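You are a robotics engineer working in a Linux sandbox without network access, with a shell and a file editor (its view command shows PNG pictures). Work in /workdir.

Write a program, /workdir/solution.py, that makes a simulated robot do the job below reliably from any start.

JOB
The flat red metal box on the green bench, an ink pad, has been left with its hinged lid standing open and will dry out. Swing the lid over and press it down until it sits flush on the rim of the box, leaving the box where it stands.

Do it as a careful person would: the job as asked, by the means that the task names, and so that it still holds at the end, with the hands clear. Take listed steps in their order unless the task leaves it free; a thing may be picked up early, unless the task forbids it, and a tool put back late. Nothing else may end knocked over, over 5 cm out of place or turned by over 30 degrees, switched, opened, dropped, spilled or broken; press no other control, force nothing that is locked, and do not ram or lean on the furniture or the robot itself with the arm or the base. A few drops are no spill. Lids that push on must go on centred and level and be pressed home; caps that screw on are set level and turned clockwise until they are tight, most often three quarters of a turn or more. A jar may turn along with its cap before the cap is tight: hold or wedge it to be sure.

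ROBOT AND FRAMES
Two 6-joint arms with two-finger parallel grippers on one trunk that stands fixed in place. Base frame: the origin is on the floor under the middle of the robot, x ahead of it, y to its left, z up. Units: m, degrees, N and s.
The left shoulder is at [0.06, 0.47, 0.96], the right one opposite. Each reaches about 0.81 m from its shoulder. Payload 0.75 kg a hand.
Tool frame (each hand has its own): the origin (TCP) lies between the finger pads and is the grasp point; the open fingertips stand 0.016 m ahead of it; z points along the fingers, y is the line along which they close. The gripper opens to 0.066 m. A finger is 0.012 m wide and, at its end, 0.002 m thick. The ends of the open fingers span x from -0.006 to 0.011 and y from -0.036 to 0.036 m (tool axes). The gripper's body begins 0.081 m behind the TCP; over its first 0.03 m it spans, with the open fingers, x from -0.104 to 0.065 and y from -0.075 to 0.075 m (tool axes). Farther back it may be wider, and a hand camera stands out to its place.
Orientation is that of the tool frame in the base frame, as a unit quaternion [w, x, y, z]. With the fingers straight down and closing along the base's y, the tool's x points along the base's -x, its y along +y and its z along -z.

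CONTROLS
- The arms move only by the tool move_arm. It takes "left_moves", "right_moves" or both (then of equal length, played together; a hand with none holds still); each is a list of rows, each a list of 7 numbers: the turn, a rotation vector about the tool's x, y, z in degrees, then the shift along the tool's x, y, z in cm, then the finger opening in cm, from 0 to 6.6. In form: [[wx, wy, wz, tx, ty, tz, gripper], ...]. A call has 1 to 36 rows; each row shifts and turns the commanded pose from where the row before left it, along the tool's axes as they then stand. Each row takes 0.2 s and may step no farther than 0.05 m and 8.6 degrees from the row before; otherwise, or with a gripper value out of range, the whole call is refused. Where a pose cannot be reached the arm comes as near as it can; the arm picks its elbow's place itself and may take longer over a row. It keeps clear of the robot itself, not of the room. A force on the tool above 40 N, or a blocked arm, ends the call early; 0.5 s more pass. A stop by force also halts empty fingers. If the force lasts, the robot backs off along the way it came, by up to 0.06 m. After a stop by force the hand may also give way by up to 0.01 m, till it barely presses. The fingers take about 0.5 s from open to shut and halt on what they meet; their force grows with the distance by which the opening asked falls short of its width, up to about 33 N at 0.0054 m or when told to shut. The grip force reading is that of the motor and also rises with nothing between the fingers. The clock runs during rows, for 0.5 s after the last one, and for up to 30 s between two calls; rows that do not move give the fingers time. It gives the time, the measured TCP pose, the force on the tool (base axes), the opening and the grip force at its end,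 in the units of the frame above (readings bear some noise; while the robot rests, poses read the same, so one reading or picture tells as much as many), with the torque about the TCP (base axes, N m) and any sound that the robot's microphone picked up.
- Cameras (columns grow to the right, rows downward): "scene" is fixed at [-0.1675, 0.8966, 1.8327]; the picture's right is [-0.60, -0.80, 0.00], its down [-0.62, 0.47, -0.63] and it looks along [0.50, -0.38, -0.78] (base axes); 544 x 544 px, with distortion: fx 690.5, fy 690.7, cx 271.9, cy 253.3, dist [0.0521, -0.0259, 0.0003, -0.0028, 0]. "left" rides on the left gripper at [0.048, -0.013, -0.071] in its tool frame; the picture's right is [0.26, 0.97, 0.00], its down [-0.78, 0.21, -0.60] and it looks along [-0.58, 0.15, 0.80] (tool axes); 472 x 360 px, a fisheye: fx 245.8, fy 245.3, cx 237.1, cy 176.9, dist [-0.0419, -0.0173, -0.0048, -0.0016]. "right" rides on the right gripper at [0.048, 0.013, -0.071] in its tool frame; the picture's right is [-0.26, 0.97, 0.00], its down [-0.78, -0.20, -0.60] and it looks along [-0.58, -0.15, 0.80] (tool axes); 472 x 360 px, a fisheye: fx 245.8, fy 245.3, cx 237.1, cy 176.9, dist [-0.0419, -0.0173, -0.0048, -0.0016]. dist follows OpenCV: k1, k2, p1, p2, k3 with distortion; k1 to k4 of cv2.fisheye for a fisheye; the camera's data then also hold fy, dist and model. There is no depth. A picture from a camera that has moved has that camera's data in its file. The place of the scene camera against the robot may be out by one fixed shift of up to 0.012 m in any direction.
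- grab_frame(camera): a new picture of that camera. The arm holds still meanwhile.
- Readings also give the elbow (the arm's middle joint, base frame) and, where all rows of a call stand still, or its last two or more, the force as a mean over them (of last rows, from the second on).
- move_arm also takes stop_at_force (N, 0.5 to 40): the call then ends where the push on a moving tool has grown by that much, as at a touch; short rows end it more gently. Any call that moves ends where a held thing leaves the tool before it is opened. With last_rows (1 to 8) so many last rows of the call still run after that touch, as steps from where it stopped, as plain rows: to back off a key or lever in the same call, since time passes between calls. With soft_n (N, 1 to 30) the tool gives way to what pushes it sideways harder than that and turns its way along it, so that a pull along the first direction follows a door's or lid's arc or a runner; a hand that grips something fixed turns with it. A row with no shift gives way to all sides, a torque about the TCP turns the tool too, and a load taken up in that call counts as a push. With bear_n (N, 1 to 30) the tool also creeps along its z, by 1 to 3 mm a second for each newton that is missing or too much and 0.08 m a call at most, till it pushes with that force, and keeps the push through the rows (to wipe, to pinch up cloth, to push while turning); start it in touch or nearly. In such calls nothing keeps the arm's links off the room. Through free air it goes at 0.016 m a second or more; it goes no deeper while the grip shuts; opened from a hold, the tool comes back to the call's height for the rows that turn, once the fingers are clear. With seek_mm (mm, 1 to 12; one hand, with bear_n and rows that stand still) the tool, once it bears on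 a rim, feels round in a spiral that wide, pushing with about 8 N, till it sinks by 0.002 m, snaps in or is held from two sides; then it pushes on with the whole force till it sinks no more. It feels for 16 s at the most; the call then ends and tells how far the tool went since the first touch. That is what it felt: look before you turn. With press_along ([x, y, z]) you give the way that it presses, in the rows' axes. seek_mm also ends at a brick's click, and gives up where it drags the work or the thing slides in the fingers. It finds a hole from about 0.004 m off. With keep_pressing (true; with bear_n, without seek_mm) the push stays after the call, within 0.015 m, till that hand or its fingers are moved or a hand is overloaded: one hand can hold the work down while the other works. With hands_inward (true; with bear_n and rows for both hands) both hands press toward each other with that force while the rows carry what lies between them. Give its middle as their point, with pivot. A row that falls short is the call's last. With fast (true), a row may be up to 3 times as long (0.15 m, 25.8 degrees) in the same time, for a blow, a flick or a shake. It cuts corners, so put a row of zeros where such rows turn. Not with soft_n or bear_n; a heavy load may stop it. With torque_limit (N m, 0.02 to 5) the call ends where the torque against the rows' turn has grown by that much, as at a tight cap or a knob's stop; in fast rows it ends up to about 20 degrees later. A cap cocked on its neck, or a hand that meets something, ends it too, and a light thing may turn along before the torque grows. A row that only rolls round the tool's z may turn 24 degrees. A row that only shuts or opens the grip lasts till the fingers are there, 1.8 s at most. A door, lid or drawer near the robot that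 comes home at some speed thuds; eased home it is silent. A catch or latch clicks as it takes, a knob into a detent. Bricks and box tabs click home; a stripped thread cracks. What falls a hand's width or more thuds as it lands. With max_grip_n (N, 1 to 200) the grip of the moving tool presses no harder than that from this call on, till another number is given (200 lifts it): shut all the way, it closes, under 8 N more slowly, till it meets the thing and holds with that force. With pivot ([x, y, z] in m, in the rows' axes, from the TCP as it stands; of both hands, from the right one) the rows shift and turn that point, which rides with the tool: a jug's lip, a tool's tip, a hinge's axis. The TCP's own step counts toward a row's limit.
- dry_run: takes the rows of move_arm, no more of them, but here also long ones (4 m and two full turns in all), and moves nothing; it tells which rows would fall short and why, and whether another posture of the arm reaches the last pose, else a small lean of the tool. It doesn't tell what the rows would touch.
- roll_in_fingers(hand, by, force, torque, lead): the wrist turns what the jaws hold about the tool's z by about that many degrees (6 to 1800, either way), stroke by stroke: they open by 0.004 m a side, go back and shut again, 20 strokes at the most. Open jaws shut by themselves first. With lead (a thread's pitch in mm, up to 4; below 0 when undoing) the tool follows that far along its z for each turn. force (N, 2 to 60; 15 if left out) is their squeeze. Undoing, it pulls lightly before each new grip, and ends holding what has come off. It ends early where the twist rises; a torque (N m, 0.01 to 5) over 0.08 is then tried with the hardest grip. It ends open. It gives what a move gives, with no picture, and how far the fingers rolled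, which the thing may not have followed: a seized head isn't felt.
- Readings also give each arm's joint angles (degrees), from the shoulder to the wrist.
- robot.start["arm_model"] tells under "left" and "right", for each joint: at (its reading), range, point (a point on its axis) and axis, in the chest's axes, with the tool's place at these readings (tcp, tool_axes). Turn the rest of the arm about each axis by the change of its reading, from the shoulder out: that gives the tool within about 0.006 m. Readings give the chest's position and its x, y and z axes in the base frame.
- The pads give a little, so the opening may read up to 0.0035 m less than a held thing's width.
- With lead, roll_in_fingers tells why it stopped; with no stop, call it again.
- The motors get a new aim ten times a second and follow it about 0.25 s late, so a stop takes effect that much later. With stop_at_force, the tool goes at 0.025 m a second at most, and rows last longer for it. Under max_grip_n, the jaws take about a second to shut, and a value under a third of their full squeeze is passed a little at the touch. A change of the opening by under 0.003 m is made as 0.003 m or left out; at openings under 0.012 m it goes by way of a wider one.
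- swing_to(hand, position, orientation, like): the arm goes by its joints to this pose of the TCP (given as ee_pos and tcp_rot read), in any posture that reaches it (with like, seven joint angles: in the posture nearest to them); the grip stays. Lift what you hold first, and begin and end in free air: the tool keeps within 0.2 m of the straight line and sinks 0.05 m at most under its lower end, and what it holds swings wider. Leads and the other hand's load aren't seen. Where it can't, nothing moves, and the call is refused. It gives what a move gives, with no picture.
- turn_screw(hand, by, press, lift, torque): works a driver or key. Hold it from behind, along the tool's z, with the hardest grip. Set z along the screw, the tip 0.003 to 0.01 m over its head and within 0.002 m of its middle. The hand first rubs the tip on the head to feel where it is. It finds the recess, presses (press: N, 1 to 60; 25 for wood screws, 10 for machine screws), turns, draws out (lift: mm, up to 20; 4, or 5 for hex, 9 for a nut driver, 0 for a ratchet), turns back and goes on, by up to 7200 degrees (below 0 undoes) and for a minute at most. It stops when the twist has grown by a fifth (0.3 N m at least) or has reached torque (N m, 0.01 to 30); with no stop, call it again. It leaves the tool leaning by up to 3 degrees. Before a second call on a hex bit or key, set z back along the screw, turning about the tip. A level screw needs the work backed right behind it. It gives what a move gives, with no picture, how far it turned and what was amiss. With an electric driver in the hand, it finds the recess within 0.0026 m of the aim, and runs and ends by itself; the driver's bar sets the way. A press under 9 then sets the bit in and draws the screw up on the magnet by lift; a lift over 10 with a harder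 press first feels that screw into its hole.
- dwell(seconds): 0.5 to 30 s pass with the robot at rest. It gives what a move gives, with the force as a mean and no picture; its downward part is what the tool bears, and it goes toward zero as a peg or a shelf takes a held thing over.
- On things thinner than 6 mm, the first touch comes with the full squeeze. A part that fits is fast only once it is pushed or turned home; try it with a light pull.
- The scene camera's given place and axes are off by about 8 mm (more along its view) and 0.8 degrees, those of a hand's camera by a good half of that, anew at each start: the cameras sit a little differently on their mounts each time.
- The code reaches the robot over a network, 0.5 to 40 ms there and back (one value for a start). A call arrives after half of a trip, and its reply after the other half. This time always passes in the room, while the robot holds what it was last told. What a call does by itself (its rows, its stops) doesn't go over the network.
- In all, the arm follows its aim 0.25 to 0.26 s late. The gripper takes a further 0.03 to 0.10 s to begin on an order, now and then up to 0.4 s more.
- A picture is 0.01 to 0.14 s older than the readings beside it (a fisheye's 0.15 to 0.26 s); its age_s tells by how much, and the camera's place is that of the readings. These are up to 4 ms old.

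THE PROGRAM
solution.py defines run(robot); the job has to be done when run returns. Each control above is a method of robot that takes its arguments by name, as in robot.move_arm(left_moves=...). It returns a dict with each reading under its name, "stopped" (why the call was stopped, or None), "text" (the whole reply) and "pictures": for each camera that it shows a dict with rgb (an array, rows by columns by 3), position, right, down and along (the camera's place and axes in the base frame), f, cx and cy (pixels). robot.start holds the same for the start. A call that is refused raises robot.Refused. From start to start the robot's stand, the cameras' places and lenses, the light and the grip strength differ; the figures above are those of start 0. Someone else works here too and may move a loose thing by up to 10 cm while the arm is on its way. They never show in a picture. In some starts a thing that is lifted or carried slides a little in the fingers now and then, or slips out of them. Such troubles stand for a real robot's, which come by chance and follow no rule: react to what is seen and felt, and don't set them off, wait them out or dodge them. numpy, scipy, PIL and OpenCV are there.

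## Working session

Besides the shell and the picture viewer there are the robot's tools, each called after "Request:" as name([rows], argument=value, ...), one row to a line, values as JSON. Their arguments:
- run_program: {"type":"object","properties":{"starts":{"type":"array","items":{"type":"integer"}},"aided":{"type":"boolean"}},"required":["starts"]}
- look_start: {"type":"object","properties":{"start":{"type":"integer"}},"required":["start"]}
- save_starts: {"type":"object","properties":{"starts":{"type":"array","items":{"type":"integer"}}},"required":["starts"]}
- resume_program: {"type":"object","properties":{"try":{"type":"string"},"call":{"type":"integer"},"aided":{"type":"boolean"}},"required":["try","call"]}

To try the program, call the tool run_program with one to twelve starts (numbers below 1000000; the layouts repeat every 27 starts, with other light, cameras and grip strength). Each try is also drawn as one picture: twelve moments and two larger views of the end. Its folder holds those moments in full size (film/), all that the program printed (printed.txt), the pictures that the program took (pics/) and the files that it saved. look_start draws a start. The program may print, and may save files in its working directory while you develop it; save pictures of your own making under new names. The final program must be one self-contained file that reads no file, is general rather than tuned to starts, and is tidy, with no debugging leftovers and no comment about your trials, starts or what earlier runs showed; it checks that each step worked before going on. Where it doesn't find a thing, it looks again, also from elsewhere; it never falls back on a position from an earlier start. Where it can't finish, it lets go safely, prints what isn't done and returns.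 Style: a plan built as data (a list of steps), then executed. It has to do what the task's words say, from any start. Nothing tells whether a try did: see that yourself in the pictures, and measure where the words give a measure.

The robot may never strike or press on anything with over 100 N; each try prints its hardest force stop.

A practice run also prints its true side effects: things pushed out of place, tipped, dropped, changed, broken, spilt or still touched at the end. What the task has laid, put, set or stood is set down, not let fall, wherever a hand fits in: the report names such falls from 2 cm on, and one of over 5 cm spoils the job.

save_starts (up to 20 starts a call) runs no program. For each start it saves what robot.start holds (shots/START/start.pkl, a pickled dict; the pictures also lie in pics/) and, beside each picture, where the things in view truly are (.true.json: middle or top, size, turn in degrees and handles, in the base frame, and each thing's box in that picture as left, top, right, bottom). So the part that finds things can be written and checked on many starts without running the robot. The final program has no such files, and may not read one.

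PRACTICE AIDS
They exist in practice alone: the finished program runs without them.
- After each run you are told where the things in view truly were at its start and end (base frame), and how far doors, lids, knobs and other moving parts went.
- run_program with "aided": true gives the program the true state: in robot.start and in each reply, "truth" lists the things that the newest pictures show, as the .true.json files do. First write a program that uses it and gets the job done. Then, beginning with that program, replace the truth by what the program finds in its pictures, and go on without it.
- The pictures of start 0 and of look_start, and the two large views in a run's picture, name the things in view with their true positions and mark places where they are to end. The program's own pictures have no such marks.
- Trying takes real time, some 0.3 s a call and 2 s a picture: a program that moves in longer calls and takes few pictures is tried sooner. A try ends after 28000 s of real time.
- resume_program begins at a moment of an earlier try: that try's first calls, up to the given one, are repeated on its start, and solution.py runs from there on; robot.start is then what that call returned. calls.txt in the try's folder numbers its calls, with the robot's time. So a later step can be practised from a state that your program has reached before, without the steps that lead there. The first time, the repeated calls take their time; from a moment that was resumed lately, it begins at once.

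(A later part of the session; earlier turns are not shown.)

```bash
cd /workdir && cat main.py && cat dev/logtail.py && cat dev/build.py
```

```text
"""Shut the hinged lid of the red ink pad without shifting the box."""
from dataclasses import dataclass

import cv2
import numpy as np
from scipy.ndimage import map_coordinates
from scipy.spatial.transform import Rotation

UP = np.array([0.0, 0.0, 1.0])

# The pad's shape in metres: origin mid-hinge, x to the back, y along the hinge, z up, lid shut.
BASE = (False, np.array([-0.074, -0.055, -0.0077]), np.array([-0.002, 0.055, -0.001]))
LID = (True, np.array([-0.0745, -0.055, 0.0005]), np.array([-0.002, 0.055, 0.0105]))
TAB = (True, np.array([-0.0825, -0.014, 0.0088]), np.array([-0.0745, 0.014, 0.0105]))
PARTS = (BASE, LID, TAB)
MIDDLE = np.array([-0.038, 0.0, 0.0])
BENCH_LEVEL = 0.77

FINGER_AHEAD = 0.016
WRIST_BEHIND = 0.200
UPPER_ARM, FOREARM = 0.306, 0.300
EASY_REACH = 0.56
OPEN, SHUT = 0.066, 0.0
SLACK_RISING, SLACK_SINKING = 2.1, -0.4

GAP = 0.014
OVERLAP = 0.032
PRESSABLE = 50
PRESS_RADIUS = 0.060
PRESS_FIRM, PRESS_HARDEST = 13, 29
FLUSH = 1.5
ATTEMPTS = 5


def unit(vector):
    return np.asarray(vector, float) / np.linalg.norm(vector)


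def flat(vector):
    return np.asarray(vector, float) * [1, 1, 0]


def turn(degrees):
    return Rotation.from_rotvec(degrees, degrees=True).as_matrix()


def turn_of(matrix):
    return Rotation.from_matrix(matrix).as_rotvec(degrees=True)


class Setback(Exception):
    """A step did not have the effect it should have had."""


# ---------------------------------------------------------------- seeing

@dataclass(frozen=True)
class Pad:
    hinge: np.ndarray
    axes: np.ndarray
    angle: float

    def place(self, points, on_lid=False):
        points = np.asarray(points, float)
        swung = points @ turn([0, self.angle, 0]).T
        return self.hinge + np.where(np.asarray(on_lid)[..., None], swung, points) @ self.axes.T

    def nudged(self, step):
        return Pad(self.hinge + step[:3] / 1000, turn(step[3:6]) @ self.axes, self.angle + step[6])

    def levelled(self, about):
        fix = Rotation.align_vectors([UP], [self.axes[:, 2]])[0].as_matrix()
        return Pad(about + fix @ (self.hinge - about), fix @ self.axes, self.angle)


class View:
    def __init__(self, picture):
        self.origin = np.array(picture["position"], float)
        self.axes = np.array([picture[key] for key in ("right", "down", "along")], float)
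        self.focal = np.array([picture["f"], picture.get("fy", picture["f"])])
        self.centre = np.array([picture["cx"], picture["cy"]])
        self.dist = np.array(picture["dist"], float)
        self.fisheye = picture["model"] == "fisheye"
        r, g, b = cv2.split(cv2.GaussianBlur(picture["rgb"].astype(np.float32), (0, 0), 0.7))
        self.redness, self.brightness = r - g, (r + g) / 2
        self.red = (r - np.maximum(g, b) > 0.17 * r + 8) & (np.abs(g - b) < 0.5 * (r - np.minimum(g, b)))
        self.green = g - r > 0.12 * g + 2
        self.dark = ~self.red & ~self.green & (np.maximum(r, g) < 95)

    def project(self, points):
        local = (points - self.origin) @ self.axes.T
        if self.fisheye:
            side = np.maximum(np.hypot(local[:, 0], local[:, 1]), 1e-9)
            theta = np.minimum(np.arctan2(side, local[:, 2]), 1.35)
            bent = theta * np.polyval([*self.dist[::-1], 1], theta ** 2)
            image = local[:, :2] * (bent / side)[:, None]
        else:
            k1, k2, p1, p2, k3 = self.dist
            x, y = np.clip(local[:, :2] / np.maximum(local[:, 2:], 1e-3), -1, 1).T
            r2 = x * x + y * y
            gain = np.polyval([k3, k2, k1, 1], r2)
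            image = np.column_stack([x * gain + 2 * p1 * x * y + p2 * (r2 + 2 * x * x),
                                     y * gain + 2 * p2 * x * y + p1 * (r2 + 2 * y * y)])
        return image * self.focal + self.centre

    def on_level(self, pixel, height):
        image = ((np.asarray(pixel, float) - self.centre) / self.focal).reshape(1, 1, 2)
        undistort = cv2.fisheye.undistortPoints if self.fisheye else cv2.undistortPoints
        ray = np.array([*undistort(image, np.eye(3), self.dist).ravel(), 1.0]) @ self.axes
        return self.origin + ray * (height - self.origin[2]) / min(ray[2], -1e-3)


def sample(image, pixels, outside=0):
    return map_coordinates(image, [pixels[..., 1], pixels[..., 0]], order=int(image.dtype.kind == "f"), cval=outside)


def silhouette(view, pad):
    mask = np.zeros(view.red.shape, np.uint8)
    grid = np.array(np.meshgrid(*[(0, 0.5, 1)] * 3)).reshape(3, -1).T
    for on_lid, low, high in PARTS:
        pixels = view.project(pad.place(low + grid * (high - low), on_lid))
        cv2.fillConvexPoly(mask, cv2.convexHull(np.round(pixels * 8).astype(np.int32)), 1, shift=3)
    return mask


def outline(view, pad):
    """Points on the pad's outer outline and, once the lid is down, on the edges of its top."""
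    points = []
    for part in PARTS:
        on_lid, low, high = part
        eye = (view.origin - pad.hinge) @ pad.axes @ turn([0, pad.angle * on_lid, 0])
        facing = np.array([eye < low, eye > high])
        for k in range(3):
            i, j = (k + 1) % 3, (k + 2) % 3
            count = max(1, round((high[k] - low[k]) / 0.003))
            for a, b in ((0, 0), (0, 1), (1, 0), (1, 1)):
                front_of_top = part is LID and (k, a, b) == (1, 1, 0)
                crease = front_of_top and pad.angle < 15 and facing[a, i] and eye[0] < low[0] - 0.04
                if facing[a, i] == facing[b, j] and not crease:
                    continue
                share = np.zeros((count, 3))
                share[:, i], share[:, j], share[:, k] = a, b, (np.arange(count) + 0.5) / count
                points += [(point, on_lid, crease, np.eye(3)[k], (low + high) / 2)
                           for point in low + share * (high - low) if not crease or abs(point[1]) > 0.02]
    local, on_lid, crease, direction, middle = map(np.array, zip(*points))
    pixels = view.project(pad.place(local, on_lid))
    along = view.project(pad.place(local + 1e-4 * direction, on_lid)) - pixels
    inside = np.where(crease[:, None], flat(middle - local), middle - local)
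    inward = view.project(pad.place(local + 0.01 * inside, on_lid)) - pixels
    normal = along[:, ::-1] * [1, -1] / (np.linalg.norm(along, axis=1, keepdims=True) + 1e-12)
    normal *= -np.sign((normal * inward).sum(axis=1))[:, None]
    mask = silhouette(view, pad)
    keep = crease | (sample(mask, pixels + 2 * normal) + sample(mask, pixels + 4 * normal) == 0)
    return local[keep], on_lid[keep], crease[keep], pixels[keep], normal[keep]


def edges(view, crease, pixels, normal, span):
    """For each outline point: how many pixels farther out the picture's edge lies, and if there is one."""
    offsets = np.arange(-span - 2, span + 2.01, 0.5)
    spots = pixels[:, None] + normal[:, None] * offsets[:, None]
    red, dark = sample(view.red, spots), sample(view.dark, spots, 1)
    level = np.where(crease[:, None], sample(view.brightness, spots), sample(view.redness, spots))
    fall = level[:, :-2] - level[:, 2:]
    valid = red[:, :-8] & ~dark[:, 8:] & (red[:, 8:] == crease[:, None])
    best = np.argmax(fall[:, 3:-3] * valid, axis=1)
    rows = np.arange(len(best))
    before, peak, after = (fall[rows, best + k] for k in (2, 3, 4))
    fine = np.clip(0.5 * (before - after) / np.minimum(before - 2 * peak + after, -1e-3), -1, 1)
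    return offsets[best + 4] + 0.5 * fine, valid[rows, best] & (peak > 5)


def fit(view, pad, doubt, spans=(10, 10, 6, 6, 4, 3, 2, 2)):
    """Pull the model onto the picture's edges; gives the pad and how well it matches, from 0 to 1."""
    prior = np.diag(1 / np.array(doubt, float) ** 2)
    total = np.zeros(7)
    for span in spans:
        local, on_lid, crease, pixels, normal = outline(view, pad)
        gap, found = edges(view, crease, pixels, normal, span)
        if found.sum() < 20:
            return pad, 0.0
        moved = [view.project(pad.nudged(0.01 * change).place(local, on_lid)) for change in np.eye(7)]
        slope = ((moved - pixels) * normal).sum(axis=2).T / 0.01
        step = np.zeros(7)
        for _ in range(4):
            weighted = slope.T * found / (1 + ((gap - slope @ step) / (0.3 * span)) ** 2)
            step = np.linalg.solve(weighted @ slope + prior, weighted @ gap - prior @ total)
        pad, total = pad.nudged(step), total + step
    matched = (found & (np.abs(gap - slope @ step) < 1.2)).sum()
    in_sight = (found | ~sample(view.dark, pixels + 2 * normal, 1)).sum()
    mask = silhouette(view, pad)
    around = cv2.dilate(mask, np.ones((21, 21))) > mask
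    covered = view.red[mask > 0].sum()
    overlap = covered / max(1, covered + view.green[mask > 0].sum() + view.red[around].sum())
    return pad, overlap * matched / max(in_sight, 0.3 * len(pixels))


def search(view, height, plausible):
    joined = cv2.morphologyEx(view.red.astype(np.uint8), cv2.MORPH_CLOSE, np.ones((7, 7)))
    count, labels, stats, centroids = cv2.connectedComponentsWithStats(joined)
    results = []
    for n in range(1, count):
        x, y, width, depth, area = stats[n]
        middle = view.on_level(centroids[n], height)
        area = area * (np.linalg.norm(middle - view.origin) / view.focal[0]) ** 2
        if not (0.0015 < area < 0.03 and plausible(middle)):
            continue
        margin = int(0.6 * max(width, depth))
        evidence = np.where(labels == n, 0.9, -0.1 - view.green).astype(np.float32)
        evidence = np.pad(evidence, margin)[y:y + depth + 2 * margin, x:x + width + 2 * margin]
        guesses = []
        for angle in (0, 40, 75, 110):
            matches = []
            for heading in range(0, 360, 15):
                axes = turn([0, 0, heading])
                mask = silhouette(view, Pad(middle - axes @ MIDDLE, axes, angle))
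                left, top, w, h = cv2.boundingRect(mask)
                if 0 < h <= evidence.shape[0] and 0 < w <= evidence.shape[1]:
                    shape = mask[top:top + h, left:left + w].astype(np.float32)
                    _, score, _, (dx, dy) = cv2.minMaxLoc(cv2.matchTemplate(evidence, shape, cv2.TM_CCORR))
                    moved = view.on_level(centroids[n] + [x - margin + dx - left, y - margin + dy - top], height)
                    matches.append((score, Pad(moved - axes @ MIDDLE, axes, angle)))
            guesses += sorted(matches, key=lambda match: -match[0])[:4]
        results += [fit(view, pad, (30, 30, 20, 3, 3, 10, 15)) for _, pad in guesses]
    return max(results, key=lambda result: result[1], default=(None, 0.0))


# ---------------------------------------------------------------- moving

class Arm:
    def __init__(self, robot, side):
        self.robot, self.side, self.reading = robot, side, robot.start
        self.shoulder = np.array(robot.start["chest position"]) + robot.start["arm_model"][side]["point"][1]
        self.goal = self.aim = self.pose
        self.opening = self.reading[side + "_width"]
        self.slack = 0.0
        self.trim = np.zeros(3)

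    @property
    def pose(self):
        w, x, y, z = self.reading[self.side + "_tcp_rot"]
        return np.array(self.reading[self.side + "_ee_pos"]), Rotation.from_quat([x, y, z, w]).as_matrix()

    def stretch(self, pose):
        return pose[0] - WRIST_BEHIND * pose[1][:, 2] - self.shoulder

    def elevation(self, pose):
        wrist = self.stretch(pose)
        length = np.linalg.norm(wrist)
        bend = (UPPER_ARM ** 2 + length ** 2 - FOREARM ** 2) / (2 * UPPER_ARM * length)
        return np.degrees(np.arcsin(wrist[2] / length) + np.arccos(min(bend, 1.0)))

    def command(self, pose):
        lift = turn(self.slack * unit(np.cross(self.stretch(pose), UP)))
        return self.shoulder + lift @ (pose[0] + self.trim - self.shoulder), lift @ pose[1]

    def rows_to(self, aim, step):
        (start, axes), self.aim = self.aim, aim
        shift, spin = aim[0] - start, turn_of(axes.T @ aim[1])
        count = max(1, int(np.ceil(max(np.linalg.norm(shift) / step, np.linalg.norm(spin) / 8))))
        return [[*(spin / count), *(100 * shift / count @ axes @ turn(spin * n / count)), 100 * self.opening]
                for n in range(count)]

    def play(self, rows, **options):
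        heard = ""
        for first in range(0, len(rows), 36):
            part = [[float(value) for value in row] for row in rows[first:first + 36]]
            self.reading = self.robot.move_arm(**{self.side + "_moves": part}, **options)
            heard += str(self.reading.get("heard", ""))
            if self.reading["stopped"]:
                self.goal = self.aim = self.pose
                self.slack, self.trim = 0.0, np.zeros(3)
                raise Setback(f"the {self.side} arm was stopped: {self.reading['stopped']}")
        return heard

    def still(self, count):
        return [[0, 0, 0, 0, 0, 0, 100 * self.opening]] * count

    def move(self, *poses, step=0.03, opening=None):
        if opening is not None:
            self.opening = opening
        rows = []
        for position, axes in poses:
            start, start_axes = self.goal
            spin = turn_of(start_axes.T @ axes)
            count = max(1, int(np.ceil(max(np.linalg.norm(position - start) / step, np.linalg.norm(spin) / 6))))
            for share in np.arange(1, count + 1) / count:
                goal = start + share * (position - start), start_axes @ turn(share * spin)
                rise = self.elevation(goal) - self.elevation(self.goal)
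                slack = self.slack if abs(rise) < 0.05 else SLACK_RISING if rise > 0 else SLACK_SINKING
                if slack != self.slack:
                    self.slack = slack
                    rows += self.rows_to(self.command(self.goal), 0.03)
                self.goal = goal
                rows += self.rows_to(self.command(goal), 0.045)
        return self.play(rows + self.still(2))

    def miss(self):
        return self.goal[0] - self.pose[0]

    def bearing(self):
        return self.reading[self.side + "_force"][2]

    def lift(self, height):
        self.trim = np.zeros(3)
        return self.move((self.goal[0] + UP * height, self.goal[1]), step=0.015)

    def park(self, outward=None):
        outward = self.outward(self.goal[0]) if outward is None else outward
        self.move(self.pointing(self.shoulder + outward * 0.3 + UP * 0.07), opening=OPEN)

    def outward(self, point):
        return unit(flat(point - self.shoulder))

    def pointing(self, tip, least_lean=0):
        outward = self.outward(tip)
        for lean in np.radians(np.arange(least_lean, 61)):
            z, y = outward * np.sin(lean) - UP * np.cos(lean), np.cross(UP, outward)
            pose = tip - FINGER_AHEAD * z, np.column_stack([np.cross(y, z), y, z])
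            if np.linalg.norm(self.stretch(pose)) < EASY_REACH:
                break
        return pose


# ---------------------------------------------------------------- the job

class Job:
    def __init__(self, robot):
        self.robot = robot
        self.arms = [Arm(robot, side) for side in ("left", "right")]
        self.arm = self.pad = None
        self.clicked = False

    def view(self, camera):
        return View(self.robot.grab_frame(camera=camera)["pictures"][camera])

    def in_reach(self, point):
        return min(np.linalg.norm(point - arm.shoulder) for arm in self.arms) < 0.9

    def lid_is_up(self):
        return self.pad.angle > PRESSABLE

    def track(self):
        """Measure the pad anew from the hand, starting from where it was last seen."""
        view = self.view(self.arm.side)
        pad, quality = max((fit(view, self.pad, (15, 15, 15, 4, 4, 4, 10), (span, span, 14, 10, 6, 4, 3, 2, 2))
                            for span in (16, 40)), key=lambda result: result[1])
        if quality < 0.55:
            raise Setback("the ink pad is not where it was last seen")
        self.pad = pad.levelled(self.arm.pose[0])

    def lookouts(self):
        """Cameras to look through, one after the other, moving the hands in between."""
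        yield "scene"
        for arm in self.arms:
            arm.park()
        yield "scene"
        for arm in self.arms:
            for bearing in (-45, 0, 45):
                arm.park(turn([0, 0, bearing * np.sign(arm.shoulder[1])])[:, 0])
                yield arm.side
        yield "scene"

    def find(self):
        for camera in self.lookouts():
            pad, quality = search(self.view(camera), BENCH_LEVEL, self.in_reach)
            if quality > 0.5:
                self.pad = pad.levelled(pad.hinge)
                return
        raise Setback("the ink pad is nowhere in sight")

    def choose_arm(self):
        self.arm, idle = sorted(self.arms, key=lambda arm: np.linalg.norm(self.pad.hinge - arm.shoulder))
        if np.linalg.norm(flat(idle.pose[0] - self.pad.hinge)) < 0.4:
            idle.park()

    def survey(self):
        arm = self.arm
        for _ in range(3):
            middle = self.pad.place(MIDDLE)
            arm.move(arm.pointing(middle - arm.outward(middle) * 0.07 + UP * 0.13), opening=OPEN)
            pad, quality = search(self.view(arm.side), middle[2], lambda point: np.linalg.norm(point - middle) < 0.2)
            if quality < 0.4:
                break
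            self.pad = pad.levelled(arm.pose[0])
            if quality > 0.7 and np.linalg.norm(flat(self.pad.place(MIDDLE) - middle)) < 0.05:
                return
        raise Setback("the hand camera does not make out the ink pad")

    def lid_edge(self):
        return self.pad.place([TAB[1][0], 0, TAB[2][2]], True)

    def astride(self, axes):
        """The tool's pose with the lid's free edge between the open fingers, close to the far one."""
        y, z = axes[:, 1] * np.sign(axes[:, 1] @ self.pad.axes[:, 0]), axes[:, 2]
        along = self.pad.axes[:, 1]
        aside = along * 0.02 * (z @ along) / z[2]
        return self.lid_edge() + y * (GAP - OPEN / 2) + z * (OVERLAP / -z[2] - FINGER_AHEAD) + aside, axes

    def straddling_axes(self):
        """Fingers closing across the lid, leaning no more than the reach demands and mostly along the hinge."""
        back, along = self.pad.axes[:, 0], self.pad.axes[:, 1]
        side = along * np.sign(along @ (self.arm.shoulder - self.pad.hinge))
        for lean in range(46):
            ahead, aside = np.radians([lean, min(2 * lean, 45)])
            z = unit(back * np.tan(ahead) - side * np.tan(aside) - UP)
            x = unit(side - z * (side @ z))
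            axes = np.column_stack([x, np.cross(z, x), z])
            if np.linalg.norm(self.arm.stretch(self.astride(axes))) < EASY_REACH:
                break
        return axes

    def straddle(self):
        arm, axes = self.arm, self.straddling_axes()
        arm.move((self.astride(axes)[0] + UP * (OVERLAP + 0.035), axes))
        self.track()
        for _ in range(3):
            arm.move((self.astride(axes)[0] + UP * (OVERLAP + 0.012), axes), step=0.012)
            self.track()
            if np.linalg.norm(flat(self.astride(axes)[0] - arm.goal[0])) < 0.006:
                break
        arm.trim += 0.6 * arm.miss()
        arm.move(self.astride(axes), step=0.008)
        self.track()
        off = (arm.pose[0] - self.astride(axes)[0]) @ self.pad.axes
        if np.any(np.abs(off) > [0.012, 0.02, 0.012]):
            raise Setback("the lid's edge is not between the fingers")

    def swing(self):
        arm, start = self.arm, self.pad
        position, axes = arm.goal
        back = start.axes[:, 0]
        to_upright = GAP + max(0.0, (self.lid_edge() - start.hinge) @ back)
        lift = UP * min(0.016, 0.55 * (to_upright - GAP))
        arm.move((position - back * 0.57 * to_upright + lift, axes), (position - back * (to_upright + 0.008) + lift, axes), step=0.005)
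        self.pad = Pad(start.hinge, start.axes, min(start.angle - 6, 84))
        self.track()
        if np.linalg.norm(flat(self.pad.hinge - start.hinge)) > 0.012:
            raise Setback("the box moves instead of its lid")
        end = arm.goal[0] - back * ((self.lid_edge() - self.pad.hinge) @ back + 0.07) - UP * 0.012
        self.clicked = "click" in arm.move((end, axes), step=0.006)
        self.clicked |= "click" in arm.lift(0.05)
        self.survey()
        if self.lid_is_up():
            raise Setback("the lid has not swung over")

    def fingertip_on_lid(self, angle, above=0.0):
        pad = Pad(self.pad.hinge, self.pad.axes, angle)
        return pad.place([-PRESS_RADIUS, 0, LID[2][2]], True) + UP * above

    def press(self):
        arm = self.arm
        axes = arm.pointing(self.fingertip_on_lid(self.pad.angle, 0.03))[1]

        def over(angle, above=0.0):
            return self.fingertip_on_lid(angle, above) - FINGER_AHEAD * axes[:, 2], axes

        arm.move(over(self.pad.angle, 0.055))
        self.track()
        arm.move(over(self.pad.angle, 0.055), opening=SHUT)
        arm.move(over(self.pad.angle, 0.015), step=0.01)
        arm.trim += 0.8 * arm.miss()
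        heard = arm.move(*[over(angle) for angle in np.linspace(max(self.pad.angle, 0), 0, 4)], step=0.005)
        for depth in np.arange(0.004, 0.05, 0.004):
            self.clicked |= "click" in heard
            if arm.bearing() > (PRESS_FIRM if self.clicked else PRESS_HARDEST):
                break
            heard = arm.move(over(0, -depth))
        self.clicked |= "click" in heard
        pressed = arm.bearing() > PRESS_FIRM or self.clicked
        arm.move(over(0, 0.01), step=0.008)
        arm.lift(0.035)
        if not pressed:
            raise Setback("the fingers met nothing to press on")

    def inspect(self):
        arm, middle = self.arm, self.pad.place(MIDDLE)
        arm.move(arm.pointing(middle - arm.outward(middle) * 0.08 + UP * 0.045, 25), opening=OPEN)
        self.pad = Pad(self.pad.hinge, self.pad.axes, FLUSH)
        self.track()
        if self.pad.angle > FLUSH:
            self.clicked = False
            raise Setback(f"the lid is still ajar by {self.pad.angle:.1f} degrees")

    def withdraw(self):
        if self.arm:
            self.arm.lift(max(0.02, self.pad.hinge[2] + 0.17 - self.arm.pose[0][2]))


PLAN = [
    ("find the ink pad", Job.find, None),
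    ("make room for the nearer arm", Job.choose_arm, None),
    ("measure the pad from the hand", Job.survey, None),
    ("set the fingers astride the lid", Job.straddle, Job.lid_is_up),
    ("swing the lid over", Job.swing, Job.lid_is_up),
    ("press the lid home", Job.press, None),
    ("see that the lid is flush", Job.inspect, None),
]


def run(robot):
    job = Job(robot)
    for _ in range(ATTEMPTS):
        left = list(PLAN)
        try:
            while left:
                _, action, needed = left[0]
                if needed is None or needed(job):
                    action(job)
                left.pop(0)
        except (Setback, robot.Refused) as trouble:
            print(f"Could not {left[0][0]}: {trouble}.")
        try:
            job.withdraw()
        except (Setback, robot.Refused) as trouble:
            print(f"Could not take the hand away: {trouble}.")
        if not left:
            print("The lid is shut and sits flush.")
            return
    print("Not done: " + "; ".join(name for name, _, _ in left) + ".")


# ---- development logging (appended to main.py for practice runs only)
import pickle
np.set_printoptions(precision=1, suppress=True, linewidth=170)
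_L, _T, _S = [], {}, {}
_run = run
class _Spy:
    def __init__(self, robot):
        self._r, self.start, self.Refused = robot, robot.start, robot.Refused
        _T.update({x['name']: x for x in robot.start.get('truth', [])})
    def __getattr__(self, name):
        return getattr(self._r, name)
    def move_arm(self, **kw):
        r = self._r.move_arm(**kw)
        side = 'left' if 'left_moves' in kw else 'right'
        arm = next(a for a in _S['job'].arms if a.side == side)
        T = {x['name']: x for x in r.get('truth', [])}; _T.update(T); lid = T.get('ink pad lid', {})
        _L.append(dict(kind='move', step=_S.get('step'), reply=r, side=side, goal=arm.goal, aim=arm.aim))
        print(f"  {side[0]} t{r['t']} err", (np.array(r[side + '_ee_pos']) - arm.goal[0]) * 1000, 'sl', arm.slack, 'F', r[side + '_force'], 'q', np.array(r[side + '_joint angles'])[[0, 1, 3, 4, 5, 6]].round().astype(int),
              'lid', lid.get('now'), lid.get('pivot'), T.get('ink pad', {}).get('tilt'), r.get('heard', ''), r['stopped'] or '')
        return r
    def grab_frame(self, camera):
        r = self._r.grab_frame(camera=camera)
        _T.update({x['name']: x for x in r.get('truth', [])})
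        job = _S['job']
        _L.append(dict(kind='grab', step=_S.get('step'), reply=r, tool=job.arm and job.arm.pose, prior=job.pad and (job.pad.hinge, job.pad.axes, job.pad.angle)))
        _S['best'] = (None, -1)
        return r
_fit = fit
def fit(*a, **k):
    r = _fit(*a, **k)
    if r[1] > _S['best'][1]: _S['best'] = r
    return r
def _seen(name):
    pad, quality = _S['best']; e = [x for x in _L if x['kind'] == 'grab'][-1]
    e.update(name=name, quality=quality, pad=pad and (pad.hinge, pad.axes, pad.angle))
    cam = next(iter(e['reply']['pictures'])); lid = _T.get('ink pad lid')
    if pad is None:
        print('  SEEN', name, cam, None); return
    lv = pad.levelled(e['tool'][0] if cam != 'scene' and e['tool'] else pad.hinge)
    txt = f"  SEEN {name} {cam} q{quality:.2f} angle {pad.angle:.1f} hinge {(lv.hinge*1000).round()} tilt {turn_of(pad.axes @ lv.axes.T)[:2]} head {turn_of(lv.axes)[2]:.1f}"
    if lid:
        v = unit(lid['axis']); A = np.column_stack([np.cross(v, UP), v, UP])
        txt += f" | true {lid['now']} d(u,v,z) {(lv.hinge - lid['pivot']) @ A * 1000} dyaw {turn_of(lv.axes @ A.T)[2]:.1f}"
    print(txt)
_search = search
def search(*a, **k):
    r = _search(*a, **k); _seen('search'); return r
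_track = Job.track
def _tr(self, *a, **k):
    try: return _track(self, *a, **k)
    finally: _seen('track')
Job.track = _tr
_init = Job.__init__
def _in(self, robot):
    _S['job'] = self; _init(self, robot)
Job.__init__ = _in
def _wrap(action):
    def f(job):
        _S['step'] = action.__name__; print('--', action.__name__); return action(job)
    return f
def peek(job):
    """Take the flush-check picture before pressing too, to learn what ajar looks like."""
    if job.pad.angle < 15:
        keep = job.pad, job.clicked
        try: job.inspect()
        except Setback as e: print('  peek:', e)
        job.pad, job.clicked = keep
#EXTRA
PLAN = [type(s)((s[0], _wrap(s[1]), *s[2:])) if type(s) is tuple else s._replace(action=_wrap(s.action)) for s in PLAN]
def run(robot):
    try: _run(_Spy(robot))
    finally: pickle.dump(_L, open('log.pkl', 'wb'))
import sys
extra='\n'.join(sys.argv[1:])
open('/workdir/solution.py','w').write(open('/workdir/main.py').read()+open('/workdir/dev/logtail.py').read().replace('#EXTRA',extra))
```

```bash
cd /workdir && cat dev/util.py dev/dims.py; ls; ls runs 2>/dev/null; cat dev/vis.py | head -120
```

```text
import sys,pickle; sys.path[:0]=['/workdir','/workdir/dev']
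import numpy as np, cv2
from PIL import Image, ImageDraw
import main as M
from vis import true_pad
np.set_printoptions(precision=1,suppress=True,linewidth=170)
def grabs(run):
    T={}
    for e in pickle.load(open(f'/workdir/runs/{run}/log.pkl','rb')):
        T.update({x['name']:x for x in e['reply'].get('truth',[])})
        if e['kind']=='grab':
            cam,pic=next(iter(e['reply']['pictures'].items()))
            e.update(cam=cam,pic=pic,true=true_pad(T.values()) if 'ink pad lid' in T else None)
            yield e
def crop(pic,pad,size=400,dots=True,text='',gamma=1):
    v=M.View(pic); local,on,cr,px,nr=M.outline(v,pad); gap,good=M.edges(v,cr,px,nr,2); s=5
    im=cv2.resize((255*(pic['rgb']/255)**gamma).astype(np.uint8),None,fx=s,fy=s,interpolation=cv2.INTER_CUBIC)
    if dots:
        for p,g in zip(px,good): cv2.circle(im,tuple(np.round((p+.5)*s-.5).astype(int)),2,(255,255,0) if g else (0,255,255),-1)
    lo,hi=np.maximum(px.min(0),0),np.minimum(px.max(0),pic['rgb'].shape[1::-1]); c,h=(lo+hi)/2*s,(hi-lo).max()*.58*s
    im=Image.fromarray(im).crop((int(c[0]-h),int(c[1]-h),int(c[0]+h),int(c[1]+h))).resize((size,size),Image.LANCZOS)
    ImageDraw.Draw(im).text((3,3),text,fill=(255,255,255)); return np.array(im)
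def sheet(ims,cols,path='/workdir/dev/a.png'):
    ims=ims+[np.zeros_like(ims[0])]*(-len(ims)%cols)
    Image.fromarray(np.vstack([np.hstack(ims[i:i+cols]) for i in range(0,len(ims),cols)])).save(path)
import sys; sys.path.insert(0,'dev')
from vis import *
import vis,pickle,json,glob
np.set_printoptions(precision=2,suppress=True,linewidth=170)
data=[]
for i in range(40):
    if i in (12,20): continue
    s=pickle.load(open(f'shots/{i}/start.pkl','rb'))
    data.append([f's{i}',View(s['pictures']['scene']),true_pad(json.load(open(f'shots/{i}/pics/000_scene.true.json'))['things'])])
for run,names in (('004_start0',('look','end','down','arc110','arc60','arc30','press')),('004_start19',('look','down'))):
    for n,p,R,r in pickle.load(open(f'runs/{run}/log.pkl','rb')):
        if n in names and 'taken' in r:
            for c,pic in r['pictures'].items():
                if c!='scene': data.append([run+n,View(pic),true_pad(r['truth'])])
for d in data: d[2]=refine(d[1],d[2],[30,30,30,5,5,5,0.05],spans=(25,25,16,10,10,6,6,4,3,2,2))[0]
D=dict(DIM); keys=[k for k in D if k not in('half',)]
bias=0
for it in range(8):
    H=np.eye(len(keys)+1)*0.3; g=np.zeros(len(keys)+1); parts=boxes(D); tot=[]
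    for d in data:
        view=d[1]
        d[2]=pad=refine(view,d[2],[100,100,100,20,20,20,0.01],spans=(3,2),parts=parts)[0]
        local,on,px,nr,idx,share=outline(view,pad,parts,ids=True)
        gap,good=edges(view,px,nr,2); gap=gap-bias
        def seen(p,P):
            lo,hi=(np.array([q[n] for q in P])[idx] for n in (1,2)); l=lo+share*(hi-lo)
            return (view.project(np.where(on[:,None],p.place(l,True),p.place(l)))*nr).sum(1)
        s0=seen(pad,parts)
        A=np.column_stack([(seen(pad.nudged(0.01*e),parts)-s0)/0.01 for e in np.eye(7)[:6]])
        B=np.column_stack([(seen(pad,boxes({**D,k:D[k]+1e-5}))-s0)/0.01 for k in keys]+[np.ones(len(s0))])
        w=good/(1+(gap/0.6)**2)
        Ai=np.linalg.inv(A.T@(A*w[:,None])+1e-6*np.eye(6))
        Bp=B-A@Ai@(A.T@(B*w[:,None]))
        H+=Bp.T@(Bp*w[:,None]); g+=Bp.T@(w*gap); tot+=list(gap[good])
    st=np.linalg.solve(H,g)
    for k,x in zip(keys,st): D[k]+=x/1000
    bias+=st[-1]
    print(it,np.median(np.abs(tot)).round(3),{k:round(float(v)*1000,1) for k,v in D.items()},round(bias,2))
dev
main.py
pics
runs
shots
solution.py
start0
003_start0
003_start19
004_start0
004_start19
005_start19
005_start6
005_start8
import cv2
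import numpy as np
from dataclasses import dataclass, replace
from scipy.ndimage import map_coordinates
from scipy.spatial.transform import Rotation

UP = np.array([0.0, 0.0, 1.0])
BENCH_GUESS = 0.76
# pad frame: origin mid hinge, x to the back, y along hinge, z up
DIM = dict(front=-0.074, back=-0.002, half=0.055, foot=-0.0077, rim=-0.001,
           lfront=-0.0745, lback=-0.002, lhalf=0.055, llow=0.0005, ltop=0.0105,
           tfront=-0.0825, thalf=0.014, tlow=0.0088, ttop=0.0105)
def boxes(d):
    return [(False, np.array([d['front'], -d['half'], d['foot']]), np.array([d['back'], d['half'], d['rim']])),
            (True, np.array([d['lfront'], -d['lhalf'], d['llow']]), np.array([d['lback'], d['lhalf'], d['ltop']])),
            (True, np.array([d['tfront'], -d['thalf'], d['tlow']]), np.array([d['lfront'], d['thalf'], d['ttop']]))]
PARTS = boxes(DIM)

def unit(v):
    return np.asarray(v, float) / np.linalg.norm(v)

def turn(vector):
    return Rotation.from_rotvec(vector, degrees=True).as_matrix()

@dataclass(frozen=True)
class Pad:
    hinge: np.ndarray
    axes: np.ndarray
    angle: float

    def frame(self, on_lid):
        return self.axes @ turn([0, self.angle, 0]) if on_lid else self.axes

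    def place(self, points, on_lid=False):
        return self.hinge + np.asarray(points) @ self.frame(on_lid).T

    def nudged(self, step):
        return Pad(self.hinge + step[:3] / 1000, turn(step[3:6]) @ self.axes, self.angle + step[6])

class View:
    def __init__(self, picture):
        self.origin = np.array(picture["position"], float)
        self.axes = np.array([picture[k] for k in ("right", "down", "along")], float)
        self.focal = np.array([picture["f"], picture.get("fy", picture["f"])])
        self.centre = np.array([picture["cx"], picture["cy"]])
        self.dist = np.array(picture["dist"], float)
        self.fisheye = picture["model"] == "fisheye"
        rgb = cv2.GaussianBlur(picture["rgb"].astype(np.float32), (0, 0), 0.7)
        r, g, b = np.moveaxis(rgb, 2, 0)
        self.rgb = picture['rgb']
        self.redness = r - g
        self.red = (r - np.maximum(g, b) > 0.17 * r + 8) & (np.abs(g - b) < 0.5 * (r - np.minimum(g, b)))
        self.green = g - r > 0.12 * g + 2
        self.dark = ~self.red & (rgb.max(axis=2) < 95) & (g - r < 0.15 * g + 3)

    def project(self, points):
        local = (points - self.origin) @ self.axes.T
        if self.fisheye:
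            side = np.maximum(np.hypot(local[:, 0], local[:, 1]), 1e-9)
            theta = np.minimum(np.arctan2(side, local[:, 2]), 1.35)
            bent = theta * np.polyval([*self.dist[::-1], 1], theta ** 2)
            flat = local[:, :2] * (bent / side)[:, None]
        else:
            k1, k2, p1, p2, k3 = self.dist
            x, y = np.clip(local[:, :2] / np.maximum(local[:, 2:], 1e-3), -1, 1).T
            r2 = x * x + y * y
            gain = np.polyval([k3, k2, k1, 1], r2)
            flat = np.column_stack([x * gain + 2 * p1 * x * y + p2 * (r2 + 2 * x * x),
                                    y * gain + 2 * p2 * x * y + p1 * (r2 + 2 * y * y)])
        return flat * self.focal + self.centre

    def ray(self, pixel):
        flat = ((np.asarray(pixel, float) - self.centre) / self.focal).reshape(1, 1, 2)
        undistort = cv2.fisheye.undistortPoints if self.fisheye else cv2.undistortPoints
        return unit([*undistort(flat, np.eye(3), self.dist).ravel(), 1.0] @ self.axes)

def outline(view, pad, parts=None, spacing=0.004, ids=False):
    """points on the outer outline: part frame points, edge direction, on_lid flag"""
    parts = parts or PARTS
    found = []
    for index, (on_lid, low, high) in enumerate(parts):
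        eye = (view.origin - pad.hinge) @ pad.frame(on_lid)
        for k in range(3):
            i, j = (k + 1) % 3, (k + 2) % 3
            count = max(1, round((high[k] - low[k]) / spacing))
            for a in (0, 1):
                for b in (0, 1):
                    faces = [eye[m] > high[m] if s else eye[m] < low[m] for m, s in ((i, a), (j, b))]
                    if faces[0] == faces[1]:
                        continue
                    share = np.zeros((count, 3))
                    share[:, i], share[:, j], share[:, k] = a, b, (np.arange(count) + 0.5) / count
                    found += [(index, k, *s) for s in share]
    found = np.array(found)
    index, k, share = found[:, 0].astype(int), found[:, 1].astype(int), found[:, 2:]
    on_lid = np.array([p[0] for p in parts])[index]
    low, high = (np.array([p[n] for p in parts])[index] for n in (1, 2))
    local = low + share * (high - low)
    world = lambda p: np.where(on_lid[:, None], pad.place(p, True), pad.place(p))
    points = world(local)
    free = np.ones(len(points), bool)
    for n, (lid, lo, hi) in enumerate(parts):
        eye = (view.origin - pad.hinge) @ pad.frame(lid)
        rays = (points - view.origin) @ pad.frame(lid)
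        t1, t2 = (lo - 3e-4 - eye) / rays, (hi + 3e-4 - eye) / rays
        free &= (index == n) | (np.minimum(t1, t2).max(axis=1) > np.maximum(t1, t2).min(axis=1))
    pixels = view.project(points)
    along = view.project(world(local + 1e-4 * np.eye(3)[k])) - pixels
    inward = view.project(world(local + 0.01 * ((low + high) / 2 - local))) - pixels
    normal = along[:, ::-1] * [1, -1] / np.linalg.norm(along, axis=1, keepdims=True)
    normal *= -np.sign((normal * inward).sum(axis=1))[:, None]
    if ids: return local[free], on_lid[free], pixels[free], normal[free], index[free], share[free]
    return local[free], on_lid[free], pixels[free], normal[free]

def edges(view, pixels, normal, span):
    offsets = np.arange(-span - 2, span + 2.01, 0.5)
    spots = pixels[:, None] + normal[:, None] * offsets[None, :, None]
    at = [spots[..., 1], spots[..., 0]]
    redness = map_coordinates(view.redness, at, order=1, mode="nearest")
    red = map_coordinates(view.red, at, order=0, cval=0)
```

```bash
cd /workdir && python3 dev/build.py "PLAN.insert(5, ('peek', peek, None))" && python3 -c "import solution"
```

```text
(no output)
```

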